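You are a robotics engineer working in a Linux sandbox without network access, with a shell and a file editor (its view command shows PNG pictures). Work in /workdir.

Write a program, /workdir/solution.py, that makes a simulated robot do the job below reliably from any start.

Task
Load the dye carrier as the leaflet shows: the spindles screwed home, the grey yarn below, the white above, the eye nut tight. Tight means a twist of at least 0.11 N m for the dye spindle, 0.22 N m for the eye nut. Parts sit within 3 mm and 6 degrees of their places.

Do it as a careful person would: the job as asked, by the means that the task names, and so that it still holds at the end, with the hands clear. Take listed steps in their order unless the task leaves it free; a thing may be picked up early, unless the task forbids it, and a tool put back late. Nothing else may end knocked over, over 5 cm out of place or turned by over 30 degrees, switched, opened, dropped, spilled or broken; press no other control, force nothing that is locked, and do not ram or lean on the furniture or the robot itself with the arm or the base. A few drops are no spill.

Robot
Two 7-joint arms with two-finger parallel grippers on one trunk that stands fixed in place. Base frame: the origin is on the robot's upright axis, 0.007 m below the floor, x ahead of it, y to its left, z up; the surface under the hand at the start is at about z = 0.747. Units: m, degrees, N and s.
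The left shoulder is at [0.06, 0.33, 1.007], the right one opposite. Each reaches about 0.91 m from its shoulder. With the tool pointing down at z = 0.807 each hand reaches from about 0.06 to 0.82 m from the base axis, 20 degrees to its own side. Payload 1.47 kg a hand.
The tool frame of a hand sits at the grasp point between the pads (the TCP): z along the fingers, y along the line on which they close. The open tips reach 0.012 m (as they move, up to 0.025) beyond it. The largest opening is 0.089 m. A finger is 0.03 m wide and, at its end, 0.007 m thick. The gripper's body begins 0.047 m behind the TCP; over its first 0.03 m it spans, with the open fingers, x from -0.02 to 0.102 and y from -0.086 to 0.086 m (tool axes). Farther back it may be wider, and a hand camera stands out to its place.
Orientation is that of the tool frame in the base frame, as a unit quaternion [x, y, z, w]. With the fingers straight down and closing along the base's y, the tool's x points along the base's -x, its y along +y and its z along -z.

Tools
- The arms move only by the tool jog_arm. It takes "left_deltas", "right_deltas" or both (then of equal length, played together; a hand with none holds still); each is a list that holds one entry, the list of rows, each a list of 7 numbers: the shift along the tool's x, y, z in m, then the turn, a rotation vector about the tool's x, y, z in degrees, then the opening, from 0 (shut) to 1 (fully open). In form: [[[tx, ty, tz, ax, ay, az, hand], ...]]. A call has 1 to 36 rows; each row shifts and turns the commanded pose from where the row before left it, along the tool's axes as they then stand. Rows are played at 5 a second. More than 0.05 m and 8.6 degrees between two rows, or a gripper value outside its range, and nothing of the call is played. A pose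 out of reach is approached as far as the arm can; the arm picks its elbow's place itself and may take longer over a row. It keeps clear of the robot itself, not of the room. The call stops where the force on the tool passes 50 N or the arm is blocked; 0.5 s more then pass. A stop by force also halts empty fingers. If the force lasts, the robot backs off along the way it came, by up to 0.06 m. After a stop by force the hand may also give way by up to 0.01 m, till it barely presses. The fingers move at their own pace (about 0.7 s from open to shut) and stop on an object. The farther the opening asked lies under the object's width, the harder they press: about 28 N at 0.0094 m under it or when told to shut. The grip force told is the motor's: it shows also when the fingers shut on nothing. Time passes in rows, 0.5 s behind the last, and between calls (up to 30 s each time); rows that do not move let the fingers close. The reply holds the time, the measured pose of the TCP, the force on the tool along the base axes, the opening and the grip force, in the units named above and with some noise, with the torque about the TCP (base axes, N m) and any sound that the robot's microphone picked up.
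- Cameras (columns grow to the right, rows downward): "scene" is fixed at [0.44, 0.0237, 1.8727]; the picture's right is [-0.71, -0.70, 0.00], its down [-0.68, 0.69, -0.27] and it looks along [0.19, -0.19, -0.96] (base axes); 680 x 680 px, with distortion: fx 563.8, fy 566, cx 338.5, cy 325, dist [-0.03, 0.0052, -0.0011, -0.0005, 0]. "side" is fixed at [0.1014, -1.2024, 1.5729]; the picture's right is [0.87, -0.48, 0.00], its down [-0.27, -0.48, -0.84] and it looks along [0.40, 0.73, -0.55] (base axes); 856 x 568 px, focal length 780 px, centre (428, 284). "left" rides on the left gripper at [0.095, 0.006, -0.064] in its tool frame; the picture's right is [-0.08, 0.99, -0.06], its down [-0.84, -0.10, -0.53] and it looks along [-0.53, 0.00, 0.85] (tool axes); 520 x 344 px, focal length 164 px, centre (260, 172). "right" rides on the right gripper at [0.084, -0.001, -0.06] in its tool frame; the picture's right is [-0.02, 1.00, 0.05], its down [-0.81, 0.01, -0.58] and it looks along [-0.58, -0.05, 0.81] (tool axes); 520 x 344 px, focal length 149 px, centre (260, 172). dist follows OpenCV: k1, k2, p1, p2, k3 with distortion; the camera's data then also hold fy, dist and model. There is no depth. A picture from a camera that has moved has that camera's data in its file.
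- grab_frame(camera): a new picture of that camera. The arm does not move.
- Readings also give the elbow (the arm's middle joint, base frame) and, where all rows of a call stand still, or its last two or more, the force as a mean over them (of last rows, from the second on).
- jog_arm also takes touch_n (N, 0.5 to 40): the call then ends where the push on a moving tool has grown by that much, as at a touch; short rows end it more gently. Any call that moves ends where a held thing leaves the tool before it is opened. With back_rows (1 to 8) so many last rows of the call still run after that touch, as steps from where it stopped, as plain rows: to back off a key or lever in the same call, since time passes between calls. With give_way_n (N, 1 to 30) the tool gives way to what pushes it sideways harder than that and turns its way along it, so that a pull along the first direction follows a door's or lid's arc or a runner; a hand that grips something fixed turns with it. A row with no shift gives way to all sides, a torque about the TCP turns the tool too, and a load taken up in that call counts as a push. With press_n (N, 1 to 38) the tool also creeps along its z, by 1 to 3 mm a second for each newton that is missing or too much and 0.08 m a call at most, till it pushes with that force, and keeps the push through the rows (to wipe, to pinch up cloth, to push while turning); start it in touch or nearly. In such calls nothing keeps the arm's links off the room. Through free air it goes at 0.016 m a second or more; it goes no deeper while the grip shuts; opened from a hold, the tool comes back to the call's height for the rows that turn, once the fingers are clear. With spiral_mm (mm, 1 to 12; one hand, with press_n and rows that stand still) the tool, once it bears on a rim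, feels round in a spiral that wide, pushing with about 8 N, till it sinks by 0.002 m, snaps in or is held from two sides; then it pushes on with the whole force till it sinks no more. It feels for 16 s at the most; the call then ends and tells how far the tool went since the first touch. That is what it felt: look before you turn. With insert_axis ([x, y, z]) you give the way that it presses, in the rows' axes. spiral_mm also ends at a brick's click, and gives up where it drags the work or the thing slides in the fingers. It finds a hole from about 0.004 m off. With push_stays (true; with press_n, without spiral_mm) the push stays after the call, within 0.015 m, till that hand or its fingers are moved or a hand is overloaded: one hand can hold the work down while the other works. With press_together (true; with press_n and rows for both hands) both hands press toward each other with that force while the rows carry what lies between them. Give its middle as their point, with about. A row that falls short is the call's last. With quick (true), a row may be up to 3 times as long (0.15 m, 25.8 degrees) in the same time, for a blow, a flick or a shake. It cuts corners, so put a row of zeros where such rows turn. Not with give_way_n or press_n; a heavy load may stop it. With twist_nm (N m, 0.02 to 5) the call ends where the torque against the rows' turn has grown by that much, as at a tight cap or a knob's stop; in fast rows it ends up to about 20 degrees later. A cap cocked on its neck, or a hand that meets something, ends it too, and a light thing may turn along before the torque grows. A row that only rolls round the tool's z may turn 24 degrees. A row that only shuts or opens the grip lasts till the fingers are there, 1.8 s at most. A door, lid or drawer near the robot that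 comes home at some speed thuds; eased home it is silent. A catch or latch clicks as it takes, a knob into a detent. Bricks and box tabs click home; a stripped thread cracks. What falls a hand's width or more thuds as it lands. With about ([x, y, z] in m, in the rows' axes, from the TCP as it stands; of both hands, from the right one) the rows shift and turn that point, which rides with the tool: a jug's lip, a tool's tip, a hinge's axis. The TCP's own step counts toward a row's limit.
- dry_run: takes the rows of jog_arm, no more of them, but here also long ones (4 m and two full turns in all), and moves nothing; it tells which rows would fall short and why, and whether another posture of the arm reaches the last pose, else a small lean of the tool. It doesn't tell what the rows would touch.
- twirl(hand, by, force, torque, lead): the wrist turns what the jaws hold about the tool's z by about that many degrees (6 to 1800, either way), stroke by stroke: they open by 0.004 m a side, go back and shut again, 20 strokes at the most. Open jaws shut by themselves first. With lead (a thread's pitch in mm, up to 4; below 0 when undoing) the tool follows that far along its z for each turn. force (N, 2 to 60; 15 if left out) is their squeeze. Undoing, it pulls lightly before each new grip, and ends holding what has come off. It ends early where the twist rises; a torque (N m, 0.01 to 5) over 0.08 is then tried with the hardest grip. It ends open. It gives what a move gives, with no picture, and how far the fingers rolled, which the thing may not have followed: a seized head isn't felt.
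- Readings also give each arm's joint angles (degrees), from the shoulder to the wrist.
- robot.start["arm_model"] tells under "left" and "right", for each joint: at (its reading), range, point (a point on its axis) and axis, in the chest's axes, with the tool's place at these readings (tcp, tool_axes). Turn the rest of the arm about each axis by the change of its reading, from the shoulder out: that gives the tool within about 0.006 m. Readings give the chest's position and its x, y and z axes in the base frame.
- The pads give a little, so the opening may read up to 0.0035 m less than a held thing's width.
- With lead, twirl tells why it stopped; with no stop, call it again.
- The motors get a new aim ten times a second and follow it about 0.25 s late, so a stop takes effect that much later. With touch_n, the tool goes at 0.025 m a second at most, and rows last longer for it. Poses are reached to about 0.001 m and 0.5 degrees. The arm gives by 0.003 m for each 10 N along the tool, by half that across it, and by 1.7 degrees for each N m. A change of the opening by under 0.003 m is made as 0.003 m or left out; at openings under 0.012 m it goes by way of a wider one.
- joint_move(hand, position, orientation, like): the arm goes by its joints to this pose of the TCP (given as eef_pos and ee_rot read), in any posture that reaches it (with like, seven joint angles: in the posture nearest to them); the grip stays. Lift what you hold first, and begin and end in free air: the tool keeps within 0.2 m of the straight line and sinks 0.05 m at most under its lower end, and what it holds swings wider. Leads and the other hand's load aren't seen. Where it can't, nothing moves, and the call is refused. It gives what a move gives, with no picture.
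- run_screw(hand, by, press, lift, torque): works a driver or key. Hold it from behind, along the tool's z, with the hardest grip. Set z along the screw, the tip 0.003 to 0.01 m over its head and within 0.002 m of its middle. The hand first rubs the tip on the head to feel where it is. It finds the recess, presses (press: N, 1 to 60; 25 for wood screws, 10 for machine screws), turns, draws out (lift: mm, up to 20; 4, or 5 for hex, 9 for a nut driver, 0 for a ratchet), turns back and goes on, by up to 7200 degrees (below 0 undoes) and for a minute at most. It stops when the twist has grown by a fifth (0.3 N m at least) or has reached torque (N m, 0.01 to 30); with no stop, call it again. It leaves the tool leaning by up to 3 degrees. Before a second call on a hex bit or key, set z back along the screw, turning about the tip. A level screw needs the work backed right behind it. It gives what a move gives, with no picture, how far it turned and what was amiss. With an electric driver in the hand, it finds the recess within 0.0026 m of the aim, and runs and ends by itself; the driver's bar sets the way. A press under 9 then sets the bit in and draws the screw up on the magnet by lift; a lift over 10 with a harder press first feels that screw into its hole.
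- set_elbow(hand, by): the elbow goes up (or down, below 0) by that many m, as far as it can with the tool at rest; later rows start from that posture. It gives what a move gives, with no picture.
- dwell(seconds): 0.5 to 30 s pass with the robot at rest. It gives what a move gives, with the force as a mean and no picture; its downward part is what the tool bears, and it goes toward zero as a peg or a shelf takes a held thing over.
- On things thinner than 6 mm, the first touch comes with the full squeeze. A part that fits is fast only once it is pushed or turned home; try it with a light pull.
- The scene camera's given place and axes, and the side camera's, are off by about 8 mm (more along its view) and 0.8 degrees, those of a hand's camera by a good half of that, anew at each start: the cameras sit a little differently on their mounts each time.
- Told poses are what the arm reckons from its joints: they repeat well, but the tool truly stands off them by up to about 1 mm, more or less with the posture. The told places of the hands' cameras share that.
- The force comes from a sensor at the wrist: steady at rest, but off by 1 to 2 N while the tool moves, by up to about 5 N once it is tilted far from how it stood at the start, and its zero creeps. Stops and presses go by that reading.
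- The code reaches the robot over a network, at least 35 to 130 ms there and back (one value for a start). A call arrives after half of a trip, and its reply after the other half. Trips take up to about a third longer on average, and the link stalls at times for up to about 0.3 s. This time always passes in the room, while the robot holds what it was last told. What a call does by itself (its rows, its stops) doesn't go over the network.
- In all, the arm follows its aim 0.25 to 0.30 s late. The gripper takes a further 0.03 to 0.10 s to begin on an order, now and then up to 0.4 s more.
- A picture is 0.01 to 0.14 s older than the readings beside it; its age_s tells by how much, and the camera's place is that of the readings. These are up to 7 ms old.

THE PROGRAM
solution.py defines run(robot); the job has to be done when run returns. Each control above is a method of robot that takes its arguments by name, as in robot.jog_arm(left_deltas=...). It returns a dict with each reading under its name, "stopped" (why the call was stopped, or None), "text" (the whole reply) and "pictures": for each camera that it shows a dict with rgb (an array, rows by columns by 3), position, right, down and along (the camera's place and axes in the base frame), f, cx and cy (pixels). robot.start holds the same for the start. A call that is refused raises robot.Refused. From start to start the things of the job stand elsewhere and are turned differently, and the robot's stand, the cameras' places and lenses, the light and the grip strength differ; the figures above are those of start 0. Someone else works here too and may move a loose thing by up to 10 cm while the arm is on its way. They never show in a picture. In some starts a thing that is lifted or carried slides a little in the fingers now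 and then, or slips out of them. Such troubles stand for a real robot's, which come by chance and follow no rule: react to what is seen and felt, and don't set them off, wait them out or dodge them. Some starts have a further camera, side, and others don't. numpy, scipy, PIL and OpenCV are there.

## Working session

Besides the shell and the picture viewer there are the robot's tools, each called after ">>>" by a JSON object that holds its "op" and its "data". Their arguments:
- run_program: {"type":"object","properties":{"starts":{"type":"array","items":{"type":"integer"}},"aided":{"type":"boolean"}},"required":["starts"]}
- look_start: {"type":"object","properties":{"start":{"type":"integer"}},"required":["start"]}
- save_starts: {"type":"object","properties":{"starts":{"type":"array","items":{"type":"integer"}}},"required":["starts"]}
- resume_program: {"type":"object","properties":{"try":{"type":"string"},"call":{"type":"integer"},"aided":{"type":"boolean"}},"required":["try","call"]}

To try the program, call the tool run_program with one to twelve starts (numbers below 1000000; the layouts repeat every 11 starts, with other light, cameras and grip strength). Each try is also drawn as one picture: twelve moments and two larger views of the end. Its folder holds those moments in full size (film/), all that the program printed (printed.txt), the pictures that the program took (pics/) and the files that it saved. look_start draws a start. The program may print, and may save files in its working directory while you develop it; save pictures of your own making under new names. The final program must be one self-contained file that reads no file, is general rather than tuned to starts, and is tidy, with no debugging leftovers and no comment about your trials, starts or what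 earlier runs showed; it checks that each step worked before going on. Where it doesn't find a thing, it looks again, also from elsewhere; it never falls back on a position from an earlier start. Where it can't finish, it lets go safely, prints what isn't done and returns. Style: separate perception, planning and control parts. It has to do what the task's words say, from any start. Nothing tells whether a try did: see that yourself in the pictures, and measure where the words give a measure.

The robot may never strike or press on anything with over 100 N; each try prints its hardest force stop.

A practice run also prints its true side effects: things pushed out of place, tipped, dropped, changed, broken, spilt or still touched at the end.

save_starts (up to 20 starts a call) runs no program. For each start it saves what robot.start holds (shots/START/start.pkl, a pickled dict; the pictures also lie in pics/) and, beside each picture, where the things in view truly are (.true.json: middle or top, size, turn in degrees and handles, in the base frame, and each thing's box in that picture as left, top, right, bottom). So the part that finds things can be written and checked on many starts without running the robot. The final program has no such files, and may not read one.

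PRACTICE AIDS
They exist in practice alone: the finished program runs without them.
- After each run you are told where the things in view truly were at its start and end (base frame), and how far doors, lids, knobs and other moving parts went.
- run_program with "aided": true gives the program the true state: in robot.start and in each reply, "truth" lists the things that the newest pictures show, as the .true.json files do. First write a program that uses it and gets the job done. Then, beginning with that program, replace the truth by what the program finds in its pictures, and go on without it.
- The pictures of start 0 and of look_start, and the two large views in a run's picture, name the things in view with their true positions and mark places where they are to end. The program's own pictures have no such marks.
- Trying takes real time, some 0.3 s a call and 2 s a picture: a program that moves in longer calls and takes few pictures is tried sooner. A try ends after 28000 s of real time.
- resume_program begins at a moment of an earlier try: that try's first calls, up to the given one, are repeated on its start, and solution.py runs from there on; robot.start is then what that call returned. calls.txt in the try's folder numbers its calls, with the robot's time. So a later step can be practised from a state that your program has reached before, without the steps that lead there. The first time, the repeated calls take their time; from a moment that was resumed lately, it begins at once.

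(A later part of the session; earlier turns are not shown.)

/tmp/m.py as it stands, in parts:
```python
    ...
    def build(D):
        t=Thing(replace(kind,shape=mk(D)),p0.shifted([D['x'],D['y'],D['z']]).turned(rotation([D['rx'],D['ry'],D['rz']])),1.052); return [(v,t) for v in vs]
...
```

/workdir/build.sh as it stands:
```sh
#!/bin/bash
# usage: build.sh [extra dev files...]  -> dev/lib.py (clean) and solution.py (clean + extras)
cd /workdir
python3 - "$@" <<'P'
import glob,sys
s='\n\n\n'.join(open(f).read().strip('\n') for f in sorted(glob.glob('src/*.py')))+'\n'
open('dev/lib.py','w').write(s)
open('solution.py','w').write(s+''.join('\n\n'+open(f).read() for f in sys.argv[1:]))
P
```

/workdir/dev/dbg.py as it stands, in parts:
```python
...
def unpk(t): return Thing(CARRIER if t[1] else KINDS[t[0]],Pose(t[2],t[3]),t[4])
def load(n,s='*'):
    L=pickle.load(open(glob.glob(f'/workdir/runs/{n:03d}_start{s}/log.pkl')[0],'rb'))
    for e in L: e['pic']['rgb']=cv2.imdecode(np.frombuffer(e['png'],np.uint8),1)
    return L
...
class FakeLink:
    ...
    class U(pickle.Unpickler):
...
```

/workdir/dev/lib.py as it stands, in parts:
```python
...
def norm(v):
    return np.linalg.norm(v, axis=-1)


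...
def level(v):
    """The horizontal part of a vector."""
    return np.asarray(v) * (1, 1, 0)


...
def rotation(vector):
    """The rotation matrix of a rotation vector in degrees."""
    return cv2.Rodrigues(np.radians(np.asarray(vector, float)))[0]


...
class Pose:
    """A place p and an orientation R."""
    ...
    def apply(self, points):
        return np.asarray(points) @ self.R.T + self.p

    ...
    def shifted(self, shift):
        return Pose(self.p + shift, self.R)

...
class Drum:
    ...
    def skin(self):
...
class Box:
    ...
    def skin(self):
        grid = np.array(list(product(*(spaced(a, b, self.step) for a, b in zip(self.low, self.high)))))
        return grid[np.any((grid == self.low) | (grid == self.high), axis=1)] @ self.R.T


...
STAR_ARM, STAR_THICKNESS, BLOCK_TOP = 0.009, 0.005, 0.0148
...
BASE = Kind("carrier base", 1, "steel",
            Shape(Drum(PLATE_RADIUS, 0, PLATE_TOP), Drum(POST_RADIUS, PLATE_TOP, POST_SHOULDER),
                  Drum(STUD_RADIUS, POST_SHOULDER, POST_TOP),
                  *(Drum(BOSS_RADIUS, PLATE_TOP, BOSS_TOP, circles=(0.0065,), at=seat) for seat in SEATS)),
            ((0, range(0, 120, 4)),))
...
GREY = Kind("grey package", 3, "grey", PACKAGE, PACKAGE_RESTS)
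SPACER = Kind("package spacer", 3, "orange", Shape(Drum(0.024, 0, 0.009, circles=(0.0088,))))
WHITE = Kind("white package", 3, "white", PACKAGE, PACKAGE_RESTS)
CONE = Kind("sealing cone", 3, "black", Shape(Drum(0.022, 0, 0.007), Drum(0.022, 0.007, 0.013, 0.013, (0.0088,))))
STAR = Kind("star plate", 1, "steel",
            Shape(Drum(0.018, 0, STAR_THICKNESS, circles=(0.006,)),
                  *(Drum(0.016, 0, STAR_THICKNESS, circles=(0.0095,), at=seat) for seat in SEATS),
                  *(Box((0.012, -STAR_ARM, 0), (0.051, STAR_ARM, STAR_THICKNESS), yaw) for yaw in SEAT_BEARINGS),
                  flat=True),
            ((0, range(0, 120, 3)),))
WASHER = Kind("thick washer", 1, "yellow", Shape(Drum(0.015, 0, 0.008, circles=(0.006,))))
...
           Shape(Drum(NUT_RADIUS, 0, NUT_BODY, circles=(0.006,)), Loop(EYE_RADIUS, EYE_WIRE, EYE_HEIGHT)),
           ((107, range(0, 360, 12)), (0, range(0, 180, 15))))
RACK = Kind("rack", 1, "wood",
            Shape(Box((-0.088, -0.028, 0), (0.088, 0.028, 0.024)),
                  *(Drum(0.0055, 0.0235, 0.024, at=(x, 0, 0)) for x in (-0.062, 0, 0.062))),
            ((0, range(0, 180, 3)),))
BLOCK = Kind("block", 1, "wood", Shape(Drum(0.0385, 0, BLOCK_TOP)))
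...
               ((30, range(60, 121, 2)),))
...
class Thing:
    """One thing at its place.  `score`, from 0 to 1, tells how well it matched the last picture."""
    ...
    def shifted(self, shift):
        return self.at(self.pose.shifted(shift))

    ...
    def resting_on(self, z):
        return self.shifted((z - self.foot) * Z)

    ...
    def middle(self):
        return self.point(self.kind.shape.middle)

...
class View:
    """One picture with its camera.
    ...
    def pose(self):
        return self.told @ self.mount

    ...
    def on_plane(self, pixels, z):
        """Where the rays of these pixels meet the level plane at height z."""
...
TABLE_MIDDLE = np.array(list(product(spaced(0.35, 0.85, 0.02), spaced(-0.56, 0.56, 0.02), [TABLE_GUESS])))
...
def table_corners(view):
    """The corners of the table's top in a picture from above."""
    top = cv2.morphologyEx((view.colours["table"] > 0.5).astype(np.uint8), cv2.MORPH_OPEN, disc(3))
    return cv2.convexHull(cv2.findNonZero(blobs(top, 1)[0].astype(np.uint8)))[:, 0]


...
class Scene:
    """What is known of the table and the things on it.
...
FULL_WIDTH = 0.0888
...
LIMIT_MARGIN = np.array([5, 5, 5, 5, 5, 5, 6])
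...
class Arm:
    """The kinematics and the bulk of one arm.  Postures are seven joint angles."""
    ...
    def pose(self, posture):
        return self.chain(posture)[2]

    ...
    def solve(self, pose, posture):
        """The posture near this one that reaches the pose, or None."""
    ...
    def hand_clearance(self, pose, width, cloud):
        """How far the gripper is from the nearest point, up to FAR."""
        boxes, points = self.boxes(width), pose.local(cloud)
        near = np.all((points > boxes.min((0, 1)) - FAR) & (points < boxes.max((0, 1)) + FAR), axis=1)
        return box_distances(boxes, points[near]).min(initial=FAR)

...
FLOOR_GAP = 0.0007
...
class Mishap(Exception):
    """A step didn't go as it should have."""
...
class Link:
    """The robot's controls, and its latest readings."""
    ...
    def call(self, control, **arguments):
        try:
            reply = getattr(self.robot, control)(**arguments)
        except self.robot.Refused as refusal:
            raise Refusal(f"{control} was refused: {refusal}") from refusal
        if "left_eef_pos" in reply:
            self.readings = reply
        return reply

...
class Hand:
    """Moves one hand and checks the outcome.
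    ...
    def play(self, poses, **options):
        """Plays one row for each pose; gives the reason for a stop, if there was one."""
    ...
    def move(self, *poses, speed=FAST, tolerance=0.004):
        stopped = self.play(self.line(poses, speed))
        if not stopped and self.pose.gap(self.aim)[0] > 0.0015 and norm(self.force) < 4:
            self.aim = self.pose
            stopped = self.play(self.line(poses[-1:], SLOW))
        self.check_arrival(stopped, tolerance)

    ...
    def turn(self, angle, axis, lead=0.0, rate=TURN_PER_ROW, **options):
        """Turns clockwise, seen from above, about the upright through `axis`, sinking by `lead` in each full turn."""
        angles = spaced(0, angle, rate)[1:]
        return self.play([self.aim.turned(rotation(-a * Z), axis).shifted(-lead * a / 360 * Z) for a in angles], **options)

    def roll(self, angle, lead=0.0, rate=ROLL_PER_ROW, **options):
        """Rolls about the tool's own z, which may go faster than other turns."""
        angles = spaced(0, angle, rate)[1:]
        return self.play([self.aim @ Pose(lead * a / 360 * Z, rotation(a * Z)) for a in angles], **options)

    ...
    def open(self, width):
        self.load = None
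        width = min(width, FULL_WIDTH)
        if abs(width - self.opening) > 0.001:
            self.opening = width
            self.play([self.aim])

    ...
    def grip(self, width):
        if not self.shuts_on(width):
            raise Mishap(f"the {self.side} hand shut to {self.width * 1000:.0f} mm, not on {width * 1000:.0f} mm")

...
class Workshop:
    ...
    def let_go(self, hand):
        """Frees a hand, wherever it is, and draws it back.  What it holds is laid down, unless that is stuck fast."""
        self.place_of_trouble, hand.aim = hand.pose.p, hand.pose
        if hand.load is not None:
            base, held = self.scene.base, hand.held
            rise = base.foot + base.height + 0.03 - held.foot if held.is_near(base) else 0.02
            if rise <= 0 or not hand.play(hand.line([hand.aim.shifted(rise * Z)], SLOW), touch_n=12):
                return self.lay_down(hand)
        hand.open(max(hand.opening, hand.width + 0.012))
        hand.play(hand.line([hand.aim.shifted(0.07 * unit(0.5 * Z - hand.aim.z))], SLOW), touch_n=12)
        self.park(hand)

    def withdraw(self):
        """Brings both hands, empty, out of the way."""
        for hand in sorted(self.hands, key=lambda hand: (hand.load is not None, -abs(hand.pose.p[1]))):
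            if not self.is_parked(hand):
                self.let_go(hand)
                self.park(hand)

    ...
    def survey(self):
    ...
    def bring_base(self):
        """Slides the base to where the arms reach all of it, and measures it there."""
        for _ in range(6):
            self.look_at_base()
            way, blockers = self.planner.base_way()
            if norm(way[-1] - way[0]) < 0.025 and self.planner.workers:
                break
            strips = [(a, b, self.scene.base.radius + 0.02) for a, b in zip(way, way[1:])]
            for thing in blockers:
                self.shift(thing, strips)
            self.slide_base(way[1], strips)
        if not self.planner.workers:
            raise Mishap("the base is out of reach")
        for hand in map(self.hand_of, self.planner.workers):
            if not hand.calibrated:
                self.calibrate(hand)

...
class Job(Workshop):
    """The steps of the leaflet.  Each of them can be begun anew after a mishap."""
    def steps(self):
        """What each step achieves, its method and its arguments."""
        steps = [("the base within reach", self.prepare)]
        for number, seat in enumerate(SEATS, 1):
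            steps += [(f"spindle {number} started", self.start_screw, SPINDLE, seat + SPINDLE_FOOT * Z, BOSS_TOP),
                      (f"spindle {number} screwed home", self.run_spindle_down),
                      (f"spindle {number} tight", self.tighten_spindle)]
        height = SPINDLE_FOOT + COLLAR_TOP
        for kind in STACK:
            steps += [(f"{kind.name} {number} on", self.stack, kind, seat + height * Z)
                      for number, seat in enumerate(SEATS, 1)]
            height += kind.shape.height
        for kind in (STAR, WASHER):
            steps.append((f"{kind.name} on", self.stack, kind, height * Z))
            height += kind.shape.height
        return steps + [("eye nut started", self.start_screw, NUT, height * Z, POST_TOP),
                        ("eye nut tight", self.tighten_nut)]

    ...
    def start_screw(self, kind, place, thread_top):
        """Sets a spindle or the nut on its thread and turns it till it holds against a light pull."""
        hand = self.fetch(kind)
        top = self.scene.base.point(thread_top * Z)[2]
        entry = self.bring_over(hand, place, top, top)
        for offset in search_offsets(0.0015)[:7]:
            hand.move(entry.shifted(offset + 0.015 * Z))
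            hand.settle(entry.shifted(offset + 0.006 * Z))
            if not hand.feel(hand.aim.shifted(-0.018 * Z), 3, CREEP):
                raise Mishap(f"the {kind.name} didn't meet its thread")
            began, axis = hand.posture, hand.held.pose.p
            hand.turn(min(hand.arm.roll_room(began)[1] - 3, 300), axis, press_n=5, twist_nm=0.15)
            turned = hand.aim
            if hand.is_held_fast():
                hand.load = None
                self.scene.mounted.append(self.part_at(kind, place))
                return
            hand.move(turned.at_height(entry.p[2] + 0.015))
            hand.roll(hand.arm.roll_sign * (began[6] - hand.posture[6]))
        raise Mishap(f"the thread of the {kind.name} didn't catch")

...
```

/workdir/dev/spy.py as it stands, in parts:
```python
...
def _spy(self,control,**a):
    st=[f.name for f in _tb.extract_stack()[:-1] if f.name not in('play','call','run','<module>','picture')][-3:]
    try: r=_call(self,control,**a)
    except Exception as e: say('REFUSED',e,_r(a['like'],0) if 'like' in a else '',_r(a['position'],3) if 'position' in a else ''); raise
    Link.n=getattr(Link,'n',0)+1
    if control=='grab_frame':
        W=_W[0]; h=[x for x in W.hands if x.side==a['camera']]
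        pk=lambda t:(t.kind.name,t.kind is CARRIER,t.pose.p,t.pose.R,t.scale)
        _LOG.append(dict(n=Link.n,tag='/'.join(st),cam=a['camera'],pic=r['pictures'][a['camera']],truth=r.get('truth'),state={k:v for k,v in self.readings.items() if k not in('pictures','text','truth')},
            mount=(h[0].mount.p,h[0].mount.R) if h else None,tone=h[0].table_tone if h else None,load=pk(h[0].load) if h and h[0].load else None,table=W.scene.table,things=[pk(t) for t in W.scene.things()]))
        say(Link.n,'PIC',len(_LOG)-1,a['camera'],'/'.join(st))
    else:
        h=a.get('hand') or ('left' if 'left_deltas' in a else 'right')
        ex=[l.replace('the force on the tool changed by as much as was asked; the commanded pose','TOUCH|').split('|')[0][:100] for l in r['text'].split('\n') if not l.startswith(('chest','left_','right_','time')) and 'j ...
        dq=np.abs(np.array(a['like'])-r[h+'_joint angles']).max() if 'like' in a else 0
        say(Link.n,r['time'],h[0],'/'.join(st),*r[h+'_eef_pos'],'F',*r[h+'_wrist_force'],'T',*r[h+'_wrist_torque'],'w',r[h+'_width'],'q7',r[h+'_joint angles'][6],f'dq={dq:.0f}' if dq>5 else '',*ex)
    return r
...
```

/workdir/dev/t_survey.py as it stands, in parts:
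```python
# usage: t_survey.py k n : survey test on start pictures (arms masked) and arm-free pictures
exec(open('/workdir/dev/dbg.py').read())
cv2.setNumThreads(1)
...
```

```bash
cd /workdir && cat > dev/mock.py <<'P'
# usage: mock.py seeds...  (0-10 real layouts, others random). Kinematics only, perfect perception.
exec(open('/workdir/dev/dbg.py').read())
import traceback, lib, os
cv2.setNumThreads(1)
S0=pickle.load(open('/workdir/shots/0/start.pkl','rb'))
class Fake:
    class Refused(Exception): pass
    def __init__(s):
        s.start=S0; s.arm={h:Arm(h,S0) for h in('left','right')}; s.q={h:np.array(S0[h+'_joint angles']) for h in s.arm}; s.n=0
        for a in s.arm.values(): a.low=a.low-LIMIT_MARGIN; a.high=a.high+LIMIT_MARGIN
        s.cmd={h:s.arm[h].pose(s.q[h]) for h in s.arm}; s.w={h:FULL_WIDTH for h in s.arm}; s.start={**S0,**s.read()}
    def read(s):
        r=dict(stopped=None); s.n+=1
        for h in s.arm:
            p=s.arm[h].pose(s.q[h]); r.update({h+'_eef_pos':p.p,h+'_ee_rot':Rotation.from_matrix(p.R).as_quat(),h+'_joint angles':s.q[h],h+'_width':s.w[h],h+'_wrist_force':np.zeros(3),h+'_wrist_torque':np.zeros(3)})
        return r
    def jog_arm(s,left_deltas=None,right_deltas=None,**o):
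        h='left' if left_deltas else 'right'; H=J.hands[h=='right']; st='/'.join(f.name for f in traceback.extract_stack()[-6:-3]); worst=0
        cloud=J.planner.cloud()
        for r in (left_deltas or right_deltas)[0]:
            s.cmd[h]=s.cmd[h]@Pose(r[:3],rotation(r[3:6])); q=s.arm[h].solve(s.cmd[h],s.q[h])
            w=r[6]*FULL_WIDTH; s.w[h]=max(w,H.__dict__.get('on',0))
            if w>H.__dict__.get('on',0): H.on=0
            if q is None: s.cmd[h]=s.arm[h].pose(s.q[h]); OUT.append('SHORT:'+st); break
            s.q[h]=q
        worst=H.arm.hand_clearance(s.cmd[h],s.w[h],cloud)
        if worst<-.003 and 'touch' not in st and 'nut' not in st and 'eye' not in st: OUT.append(f'HIT{worst*1000:.0f}:{st}')
        return s.read()
    def joint_move(s,hand,position,like,orientation):
        s.q[hand]=np.array(like); s.cmd[hand]=s.arm[hand].pose(s.q[hand]); return s.read()
def layout(seed):
    if seed<11:
        pic,th,off=pickle.load(open(f'/workdir/dev/lay/sv_r{seed}.pkl','rb')); v=View(pic); v.table_tone=v.tone_at(TABLE_MIDDLE)
        th=[unpk(t).shifted(off) for t in th]
        if seed==8: th.append(Thing(CONE,Pose((.6,.09,.742)),th[0].scale))
        return th,v.on_plane(table_corners(v),.742)
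    g=np.random.default_rng(seed); U=g.uniform; k=U(.94,1.06); z=.742
    F=Pose((U(.5,.76),U(-.18,.18),z),rotation(U(-8,8)*Z))
    def put(kind,x,y,R,z0=0): 
        t=Thing(kind,Pose(R=F.R@R),k).resting_on(z+z0); return t.shifted(level(F.apply((x,y,0))-t.middle))
    yaw=lambda a=None:rotation((U(0,360) if a is None else a)*Z)
    sx,sy=U(0,.12),U(-.45,-.28)
    while norm(level(F.apply((sx,sy,0))-(.06,-.33,0)))>.8: sx-=.02
    th=[put(BASE,0,0,yaw()),put(RACK,U(-.06,.06),U(.14,.27),yaw(0)),put(LEAFLET,U(.26,.34),U(-.08,.15),yaw(90)@rotation(30*X)),put(BLOCK,sx,sy,yaw()),put(STAR,sx+U(-.015,.015),sy+U(-.015,.015),yaw(),BLOCK_TOP*k)]
    for kind in[SPINDLE]*3+[NUT,WASHER]+[GREY,WHITE,SPACER,CONE]*3:
        while 1:
            tilt=kind.rests[0][0] if seed<1000 or g.random()>.25 else kind.rests[-1][0]
            t=put(kind,U(-.32,.22),U(-.05 if kind is SPINDLE else -.48,-.1 if kind is NUT else .52),yaw()@rotation(tilt*X))
            if t.middle[0]<.3 or abs(t.middle[1])>.6 or min(norm(level(t.middle-(.06,y,0))) for y in(.33,-.33))>.86: continue
            c=np.vstack([o.skin for o in th if o.kind is not STAR or t.skin[:,2].max()>z+.013]); 
            if cKDTree(c[:,:2]).query(t.skin[:,:2])[0].min()>.008: th.append(t); break
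    x0=min(-.42,.24-F.p[0])
    return th,F.apply([(x0,-.65,0),(.5,-.65,0),(.5,.7,0),(x0,.7,0)])
def ro(s,view):
    if s.base: return
    th,s.corners=layout(seed); s.base=th[0]; s.fixtures={t.kind:t for t in th if t.kind in(RACK,BLOCK,LEAFLET)}; s.loose=[t for t in th[1:] if t.kind not in s.fixtures]
class V:
    def __init__(s,*a): s.mount=Pose()
    def tone_at(s,p): return 0
lib.View=V; Link.picture=lambda s,c:None; Hand.look=lambda s:V()
Scene.read_overhead=ro; Scene.read_close=lambda *a:True; Scene.read_base=lambda *a:True; Scene.height_on_peg=lambda *a:0.
Scene.locate=lambda s,v,t,*a:t; Scene.seek=lambda *a:None; lib.fit=lambda v,t,*a:replace(t,score=1); lib.read_load=lambda v,l,t:l
def feel(s,pose,*a,**k):
    f=sys._getframe(1)
    if f.f_code.co_name=='touch': s.move(f.f_locals['pose']); return True
    if f.f_code.co_name=='start_screw': s.move(f.f_locals['entry']); return True
    if f.f_code.co_name=='descend' and len(a)>1: s.move(pose.shifted((.005-FLOOR_GAP)*Z)); return True
    if f.f_code.co_name=='lay_down' and k: return True
    s.move(pose); return False
Hand.feel=feel; Hand.is_held_fast=lambda s:True
def so(s,w): s.on=w; s.opening=0; s.play([s.aim]); s.load_width=w; return True
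Hand.shuts_on=so
def wr(s,axis,w,t,arc,step): s.grip(w); s.turn(arc,axis); return True
Hand.wrench=wr; roll=Hand.roll; Hand.roll=lambda s,*a,**k:roll(s,*a,**k) or k.get('twist_nm')==.1
def mi(s,*a):
    Exception.__init__(s,*a); OUT.append(f'MISHAP[{STEP}] {a[0]}'); raise SystemExit
Mishap.__init__=mi
def spy(cls,name,f):
    o=getattr(cls,name)
    def g(s,*a,**k): r=o(s,*a,**k); x=f(r,*a); x and OUT.append(x); return r
    setattr(cls,name,g)
spy(Workshop,'shift',lambda r,t,*a:'sh:'+t.kind.name.split()[-1][:4]+'/'+sys._getframe(2).f_code.co_name[:2])
spy(Workshop,'slide_base',lambda r,g,*a:f'B({g[0]:.2f},{g[1]:.2f})')
spy(Hand,'wrench',lambda r,ax,w,t,arc,st:'arc18' if arc==18 else '')
spy(Planner,'passing',lambda r,*a:r and f'h{a[0].pose(r.option[0]).p[2]-.742:.2f}'.replace('0.',''))
for seed in map(int,sys.argv[1:]):
    OUT=[]; t0=time.time(); R=Fake(); J=Job(R); STEP='survey'
    try:
        J.survey()
        for STEP,m,*a in J.steps(): m(*a)
        STEP='end'; J.withdraw()
    except SystemExit: pass
    print(seed,f'{time.time()-t0:.0f}s',R.n,f'w{len(J.planner.workers)}',*[o+(f'x{OUT.count(o)}' if OUT.count(o)>1 else '') for o in dict.fromkeys(OUT)],flush=True)
P
mkdir -p dev/lay; cp /tmp/sv_r*.pkl dev/lay/
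cat > mk <<'P'
#!/bin/bash
# mk from to : mock runs on two cores
cd /workdir; export OMP_NUM_THREADS=1 OPENBLAS_NUM_THREADS=1; ./build.sh; cp dev/lib.py /tmp/lib_used.py
if [ $# = 2 ]; then L=$(seq $1 $2); else L="$@"; fi
echo $L | tr ' ' '\n' | xargs -P2 -n1 python3 dev/mock.py 2>&1 | cut -c1-260
P
chmod +x mk; ./mk 0 10
```

```text
1 26s 320 w2 sh:spin/br B(0.44,0.12) h20 h26x2 sh:pack/fe MISHAP[grey package 3 on] there is no way to take the grey package
0 44s 631 w2 B(0.44,-0.04) h26 h34x3 sh:spin/fe sh:cone/fex2 sh:plat/fe HIT-3:g/wr/turn
3 3s 37 w2 B(0.44,0.08) B(0.44,0.02) MISHAP[the base within reach] the right arm has no clear way
2 57s 633 w2 B(0.56,0.00) h26x2 sh:spin/fex2 h20 sh:pack/ma sh:pack/fe sh:spac/fe sh:plat/fe HIT-3:wr/grip/so HIT-3:g/wr/turn
5 7s 144 w2 sh:pack/br B(0.54,-0.02) h20 MISHAP[spindle 2 started] the right arm has no clear way
4 43s 595 w2 h20x4 sh:pack/fe sh:cone/fe sh:wash/fe HIT-3:wr/grip/so HIT-3:g/wr/turn
6 43s 638 w2 sh:pack/br sh:spin/br B(0.44,0.06) h26x3 sh:pack/fe sh:spac/fe sh:plat/fe h20 HIT-3:wr/grip/so HIT-3:g/wr/turn
7 56s 631 w2 sh:spac/br sh:spin/br B(0.44,-0.12) h20x4 sh:pack/ma sh:spin/fe sh:pack/fex2 sh:plat/ma sh:spac/fe MISHAP[eye nut started] the right arm has no clear way
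8 43s 288 w2 sh:spac/br sh:pack/brx2 sh:cone/br B(0.67,-0.19) B(0.44,-0.12) h20x2 sh:spin/fe MISHAP[spindle 3 started] the right arm has no clear way
9 71s 665 w2 sh:pack/brx2 B(0.44,-0.12) h20x3 sh:pack/ma sh:spin/fe sh:pack/fe sh:spac/fe sh:cone/fe sh:wash/fe h26 HIT-4:wr/grip/so HIT-3:g/wr/turn
10 74s 666 w2 sh:wash/br sh:pack/br B(0.46,-0.06) B(0.44,-0.10) sh:spin/fex3 h20x3 sh:pack/ma sh:pack/fe sh:spac/fe h26 HIT-3:g/wr/turn
```

```bash
cd /workdir && ls && wc -l src/*
```

```text
__pycache__
build.sh
dev
go
mk
pics
runs
shots
sm
solution.py
src
start0
t
tr
v
    16 src/00_head.py
   108 src/10_geometry.py
   275 src/20_shapes.py
   257 src/30_vision.py
   360 src/40_survey.py
   177 src/50_arm.py
   468 src/60_plan.py
   247 src/70_hand.py
   332 src/80_job.py
   264 src/90_load.py
  2504 total
```

```bash
cd /workdir && cat src/00_head.py src/10_geometry.py src/20_shapes.py
```

```text
"""Loads the dye carrier as its leaflet shows.

Three spindles are screwed into the base.  Each takes a grey package, a spacer, a white package and a
sealing cone.  The star plate, the washer and the eye nut then go on the post.

The file has five parts: geometry, the shapes of things, perception, planning and control.
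Units are metres, degrees, newtons and seconds; places are in the robot's base frame unless said otherwise.
"""
from dataclasses import dataclass, replace
from functools import cached_property
from itertools import product

import cv2
import numpy as np
from scipy.spatial import cKDTree
from scipy.spatial.transform import Rotation
# ======================================================================================================================
# Geometry
# ======================================================================================================================

X, Y, Z = np.eye(3)


def norm(v):
    return np.linalg.norm(v, axis=-1)


def unit(v):
    v = np.asarray(v, float)
    return v / np.maximum(norm(v), 1e-12)[..., None]


def level(v):
    """The horizontal part of a vector."""
    return np.asarray(v) * (1, 1, 0)


def heading(degrees):
    """The horizontal unit vector (or vectors) at this bearing."""
    angle = np.radians(degrees)
    return np.stack([np.cos(angle), np.sin(angle), np.zeros_like(angle)], -1)


def bearing(v):
    return np.degrees(np.arctan2(v[1], v[0]))


def angle_between(a, b):
    return np.degrees(np.arccos(np.clip(unit(a) @ unit(b), -1, 1)))


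def wrapped(degrees, period=360):
    return (degrees + period / 2) % period - period / 2


def rotation(vector):
    """The rotation matrix of a rotation vector in degrees."""
    return cv2.Rodrigues(np.radians(np.asarray(vector, float)))[0]


def rotation_vector(matrix):
    return np.degrees(cv2.Rodrigues(np.ascontiguousarray(matrix))[0].ravel())


def swing(a, b):
    """The shortest rotation that takes direction a to direction b."""
    return rotation(unit(np.cross(a, b)) * angle_between(a, b))


def axes(z, x):
    """The rotation whose z is given and whose x is as near as can be to the one given."""
    z = unit(z)
    x = unit(x - z * (x @ z))
    return np.column_stack([x, np.cross(z, x), z])


def ramp(value, low, high):
    """0 at low, 1 at high, and no further."""
    return np.clip((value - low) / (high - low), 0, 1)


def spaced(low, high, step):
    """Evenly spaced values from low to high, at most step apart."""
    return np.linspace(low, high, int(np.ceil(abs(high - low) / step)) + 1)


class Pose:
    """A place p and an orientation R."""

    def __init__(self, p=(0, 0, 0), R=None):
        self.p = np.array(p, float)
        self.R = np.eye(3) if R is None else np.array(R, float)
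        self.x, self.y, self.z = self.R.T

    def __matmul__(self, other):
        return Pose(self.apply(other.p), self.R @ other.R)

    def inverse(self):
        return Pose(-self.p @ self.R, self.R.T)

    def apply(self, points):
        return np.asarray(points) @ self.R.T + self.p

    def local(self, points):
        return (np.asarray(points) - self.p) @ self.R

    def shifted(self, shift):
        return Pose(self.p + shift, self.R)

    def at_height(self, z):
        return self.shifted((z - self.p[2]) * Z)

    def turned(self, R, about=None):
        about = self.p if about is None else about
        return Pose(about + R @ (self.p - about), R @ self.R)

    def toward(self, other, share):
        """The pose this share of the way to the other."""
        turn = rotation_vector(other.R @ self.R.T)
        return Pose(self.p + share * (other.p - self.p), rotation(share * turn) @ self.R)

    def gap(self, other):
        """Distance and angle to the other pose."""
        return norm(other.p - self.p), norm(rotation_vector(other.R @ self.R.T))
# ======================================================================================================================
# The shapes of things
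#
# A solid gives its outline as seen from an eye (points and tangents), points on its surface, and convex hulls
# (planes n.p + c <= 0) that tell what it hides.
# ======================================================================================================================

FACETS = 16
EDGE_STEP = 0.0025
SKIN_STEP = 0.005


def rim(radius, step):
    """Unit vectors round a circle of this radius."""
    count = int(np.clip(2 * np.pi * radius / step, 12, 120))
    return heading(np.arange(count) * 360 / count)


def segment(a, b):
    """Points and tangents along a straight edge."""
    count = max(1, int(norm(b - a) / EDGE_STEP))
    share = (np.arange(count)[:, None] + 0.5) / count
    return a + share * (b - a), np.tile(unit(b - a), (count, 1))


class Drum:
    """An upright cylinder or cut-off cone.  `circles` are the radii of bores and marks on its faces."""

    def __init__(self, radius, bottom, top, top_radius=None, circles=(), at=(0, 0, 0)):
        self.ends = [(np.add(at, bottom * Z), radius), (np.add(at, top * Z), top_radius or radius)]
        self.circles = circles
        self.slope = (self.ends[1][1] - radius) / (top - bottom)
        normals = heading(np.arange(FACETS) * 360 / FACETS) - self.slope * Z
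        offsets = -normals @ self.ends[0][0] - radius * np.cos(np.pi / FACETS)
        sides = np.column_stack([normals, offsets]) / np.hypot(1, self.slope)
        self.hulls = [np.vstack([sides, [0, 0, -1, at[2] + bottom], [0, 0, 1, -at[2] - top]])]

    def outline(self, eye):
        (low, r_low), (high, r_high) = self.ends
        sight = eye - low
        horizon = r_low + self.slope * sight[2]
        edges = []
        for (centre, radius), faces_eye in zip(self.ends, (eye[2] < low[2], eye[2] > high[2])):
            for r in (radius, *self.circles) if faces_eye else (radius,):
                out = rim(r, EDGE_STEP)
                out = out[faces_eye | (out @ sight > horizon)]
                edges.append((centre + r * out, out[:, [1, 0, 2]] * (-1, 1, 0)))
        if abs(horizon) < norm(sight[:2]):
            aside = np.degrees(np.arccos(horizon / norm(sight[:2])))
            flanks = heading(bearing(sight) + np.array([-aside, aside]))
            edges += [segment(low + r_low * out, high + r_high * out) for out in flanks]
        return edges

    @cached_property
    def skin(self):
        (low, r_low), (high, r_high) = self.ends
        length = np.hypot(norm(high - low), r_high - r_low)
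        hoops = [(low + t * (high - low), r_low + t * (r_high - r_low)) for t in spaced(0, 1, SKIN_STEP / length)]
        inner = min(self.circles, default=0.0) + 0.001
        hoops += [(centre, r) for centre, radius in self.ends for r in spaced(inner, radius, SKIN_STEP)[:-1]]
        return np.vstack([centre + r * rim(r, SKIN_STEP) for centre, r in hoops])


class Box:
    """A box between two corners, turned about z by `yaw`."""

    def __init__(self, low, high, yaw=0, step=SKIN_STEP):
        self.low, self.high, self.R = np.array(low, float), np.array(high, float), rotation(yaw * Z)
        self.step = step
        planes = np.column_stack([np.vstack([self.R.T, -self.R.T]), np.concatenate([-self.high, self.low])])
        self.hulls = [np.resize(planes, (FACETS + 2, 4))]

    @cached_property
    def edges(self):
        corners = np.array(list(product(*zip(self.low, self.high))))
        return [segment(self.R @ a, self.R @ b) for a in corners for b in corners
                if np.sum(a != b) == 1 and np.all(a <= b)]

    def outline(self, eye):
        return self.edges

    @cached_property
    def skin(self):
        grid = np.array(list(product(*(spaced(a, b, self.step) for a, b in zip(self.low, self.high)))))
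        return grid[np.any((grid == self.low) | (grid == self.high), axis=1)] @ self.R.T


class Loop:
    """A ring of round wire that stands in the x-z plane."""

    def __init__(self, radius, wire, height):
        self.out = rim(radius, EDGE_STEP)[:, [0, 2, 1]]
        self.core = height * Z + radius * self.out
        self.wire = wire
        self.hulls = []

    def outline(self, eye):
        along = np.cross(Y, self.out)
        across = unit(np.cross(along, eye - self.core))
        return [(self.core + side * self.wire * across, along) for side in (-1, 1)]

    @cached_property
    def skin(self):
        return np.vstack([self.core[::2] + self.wire * way for way in (self.out[::2], -self.out[::2], Y, -Y)])


class Shape:
    """Solids joined into one body.  Where the solids of a `flat` one run into each other, no edge shows."""

    def __init__(self, *solids, flat=False):
        self.solids, self.flat = solids, flat
        self.hulls = np.array([hull for solid in solids for hull in solid.hulls])
        self.skin = np.vstack([solid.skin for solid in solids])
        self.height = self.skin[:, 2].max()
        self.radius = norm(self.skin[:, :2]).max()
        self.middle = self.height / 2 * Z

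    def outline(self, eye):
        points, tangents = map(np.vstack, zip(*(edge for solid in self.solids for edge in solid.outline(eye))))
        if self.flat:
            shows = heights_over(self.hulls, level(points) + self.middle).max(2).min(1) > -0.0003
            return points[shows], tangents[shows]
        return points, tangents


def heights_over(hulls, points):
    """The signed distance of each point from each plane of each hull."""
    planes = hulls.reshape(-1, 4)
    return (points @ planes[:, :3].T + planes[:, 3]).reshape(len(points), *hulls.shape[:2])


def placed_hulls(hulls, pose, scale=1.0, grown=0.0):
    normals = hulls[..., :3] @ pose.R.T
    return np.concatenate([normals, (scale * hulls[..., 3] - normals @ pose.p - grown)[..., None]], -1)


def hidden(points, eye, hulls):
    """Which points have one of the hulls between them and the eye."""
    near = heights_over(hulls, points).astype(np.float32)
    slope = heights_over(hulls, eye[None]).astype(np.float32) - near
    with np.errstate(divide="ignore", invalid="ignore"):
        crossing = -near / slope
    enter = np.where(slope < 0, crossing, 0).max(2, initial=0)
    leave = np.where(slope >= 0, crossing, 1).min(2, initial=1)
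    return np.any(enter < leave, axis=1)


@dataclass(frozen=True, eq=False)
class Kind:
    """A kind of thing.  Its frame has z up as it is mounted, and the origin in the middle of its underside.

    `rests` lists the ways in which it may lie: the tilt of its z, and the bearings that look different.
    """
    name: str
    count: int
    colour: str
    shape: Shape
    rests: tuple = ((0, (0,)),)

    def attitudes(self):
        return [rotation(yaw * Z) @ rotation(tilt * X) for tilt, yaws in self.rests for yaw in yaws]


# The kit's proportions.  Its true size is found at each start, as a scale common to all parts.
PLATE_RADIUS, PLATE_TOP = 0.095, 0.012
SEAT_CIRCLE, BOSS_RADIUS, BOSS_TOP = 0.062, 0.015, 0.026
POST_RADIUS, POST_SHOULDER, POST_TOP = 0.009, 0.153, 0.1804
STUD_RADIUS, STUD_LENGTH = 0.005, 0.010
COLLAR_RADIUS, COLLAR_TOP = 0.016, 0.022
ROD_RADIUS, SPINDLE_LENGTH = 0.008, 0.150
NUT_RADIUS, NUT_BODY, EYE_RADIUS, EYE_WIRE, EYE_HEIGHT = 0.015, 0.016, 0.016, 0.004, 0.034
STAR_ARM, STAR_THICKNESS, BLOCK_TOP = 0.009, 0.005, 0.0148
SEAT_BEARINGS = (0, 120, 240)
SEATS = SEAT_CIRCLE * heading(np.array(SEAT_BEARINGS))
SPINDLE_FOOT = BOSS_TOP - STUD_LENGTH
THREAD_PITCH = 0.0015


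def spindle_solids(at):
    return (Drum(STUD_RADIUS, 0, STUD_LENGTH, at=at), Drum(COLLAR_RADIUS, STUD_LENGTH, COLLAR_TOP, at=at),
            Drum(ROD_RADIUS, COLLAR_TOP, 0.146, at=at), Drum(ROD_RADIUS, 0.146, SPINDLE_LENGTH, 0.0055, at=at))


PACKAGE = Shape(Drum(0.0268, 0.002, 0.0437), Drum(0.0115, 0, 0.046, circles=(0.0088,)))
PACKAGE_RESTS = ((0, (0,)), (90, range(0, 180, 12)))
BASE = Kind("carrier base", 1, "steel",
            Shape(Drum(PLATE_RADIUS, 0, PLATE_TOP), Drum(POST_RADIUS, PLATE_TOP, POST_SHOULDER),
                  Drum(STUD_RADIUS, POST_SHOULDER, POST_TOP),
                  *(Drum(BOSS_RADIUS, PLATE_TOP, BOSS_TOP, circles=(0.0065,), at=seat) for seat in SEATS)),
            ((0, range(0, 120, 4)),))
SPINDLE = Kind("dye spindle", 3, "polished", Shape(*spindle_solids((0, 0, 0))), ((94, range(0, 360, 3)),))
CARRIER = replace(BASE, shape=Shape(*BASE.shape.solids,
                                    *(solid for seat in SEATS for solid in spindle_solids(seat + SPINDLE_FOOT * Z))))
POST_AND_BOSSES = replace(BASE, shape=Shape(*BASE.shape.solids[1:]))
GREY = Kind("grey package", 3, "grey", PACKAGE, PACKAGE_RESTS)
SPACER = Kind("package spacer", 3, "orange", Shape(Drum(0.024, 0, 0.009, circles=(0.0088,))))
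WHITE = Kind("white package", 3, "white", PACKAGE, PACKAGE_RESTS)
CONE = Kind("sealing cone", 3, "black", Shape(Drum(0.022, 0, 0.007), Drum(0.022, 0.007, 0.013, 0.013, (0.0088,))))
STAR = Kind("star plate", 1, "steel",
            Shape(Drum(0.018, 0, STAR_THICKNESS, circles=(0.006,)),
                  *(Drum(0.016, 0, STAR_THICKNESS, circles=(0.0095,), at=seat) for seat in SEATS),
                  *(Box((0.012, -STAR_ARM, 0), (0.051, STAR_ARM, STAR_THICKNESS), yaw) for yaw in SEAT_BEARINGS),
                  flat=True),
            ((0, range(0, 120, 3)),))
WASHER = Kind("thick washer", 1, "yellow", Shape(Drum(0.015, 0, 0.008, circles=(0.006,))))
NUT = Kind("eye nut", 1, "polished",
           Shape(Drum(NUT_RADIUS, 0, NUT_BODY, circles=(0.006,)), Loop(EYE_RADIUS, EYE_WIRE, EYE_HEIGHT)),
           ((107, range(0, 360, 12)), (0, range(0, 180, 15))))
RACK = Kind("rack", 1, "wood",
            Shape(Box((-0.088, -0.028, 0), (0.088, 0.028, 0.024)),
                  *(Drum(0.0055, 0.0235, 0.024, at=(x, 0, 0)) for x in (-0.062, 0, 0.062))),
            ((0, range(0, 180, 3)),))
BLOCK = Kind("block", 1, "wood", Shape(Drum(0.0385, 0, BLOCK_TOP)))
LEAFLET = Kind("leaflet", 1, "print", Shape(Box((-0.225, -0.001, 0), (0.225, 0.001, 0.32), step=0.01)),
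               ((30, range(60, 121, 2)),))


@dataclass(eq=False)
class Thing:
    """One thing at its place.  `score`, from 0 to 1, tells how well it matched the last picture."""
    kind: Kind
    pose: Pose
    scale: float
    score: float = 0.0

    def point(self, local):
        return self.pose.apply(self.scale * np.asarray(local))

    def at(self, pose):
        return replace(self, pose=pose)

    def shifted(self, shift):
        return self.at(self.pose.shifted(shift))

    def turned(self, R):
        return self.at(self.pose.turned(R, self.middle))

    def resting_on(self, z):
        return self.shifted((z - self.foot) * Z)

    def is_near(self, other, margin=0.0):
        return norm(self.middle - other.middle) < self.extent + other.extent + margin

    def hulls(self, grown=0.0):
        return placed_hulls(self.kind.shape.hulls, self.pose, self.scale, grown)

    @property
    def stands(self):
        """Whether it is the way up in which it is mounted."""
        return self.pose.z[2] > 0.7

    @property
    def middle(self):
        return self.point(self.kind.shape.middle)

    @property
    def skin(self):
        return self.point(self.kind.shape.skin)

    @property
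    def foot(self):
        return self.skin[:, 2].min()

    @property
    def height(self):
        return self.scale * self.kind.shape.height

    @property
    def radius(self):
        return self.scale * self.kind.shape.radius

    @property
    def extent(self):
        """The radius of a ball round its middle that holds all of it."""
        return np.hypot(self.radius, self.height / 2)
```

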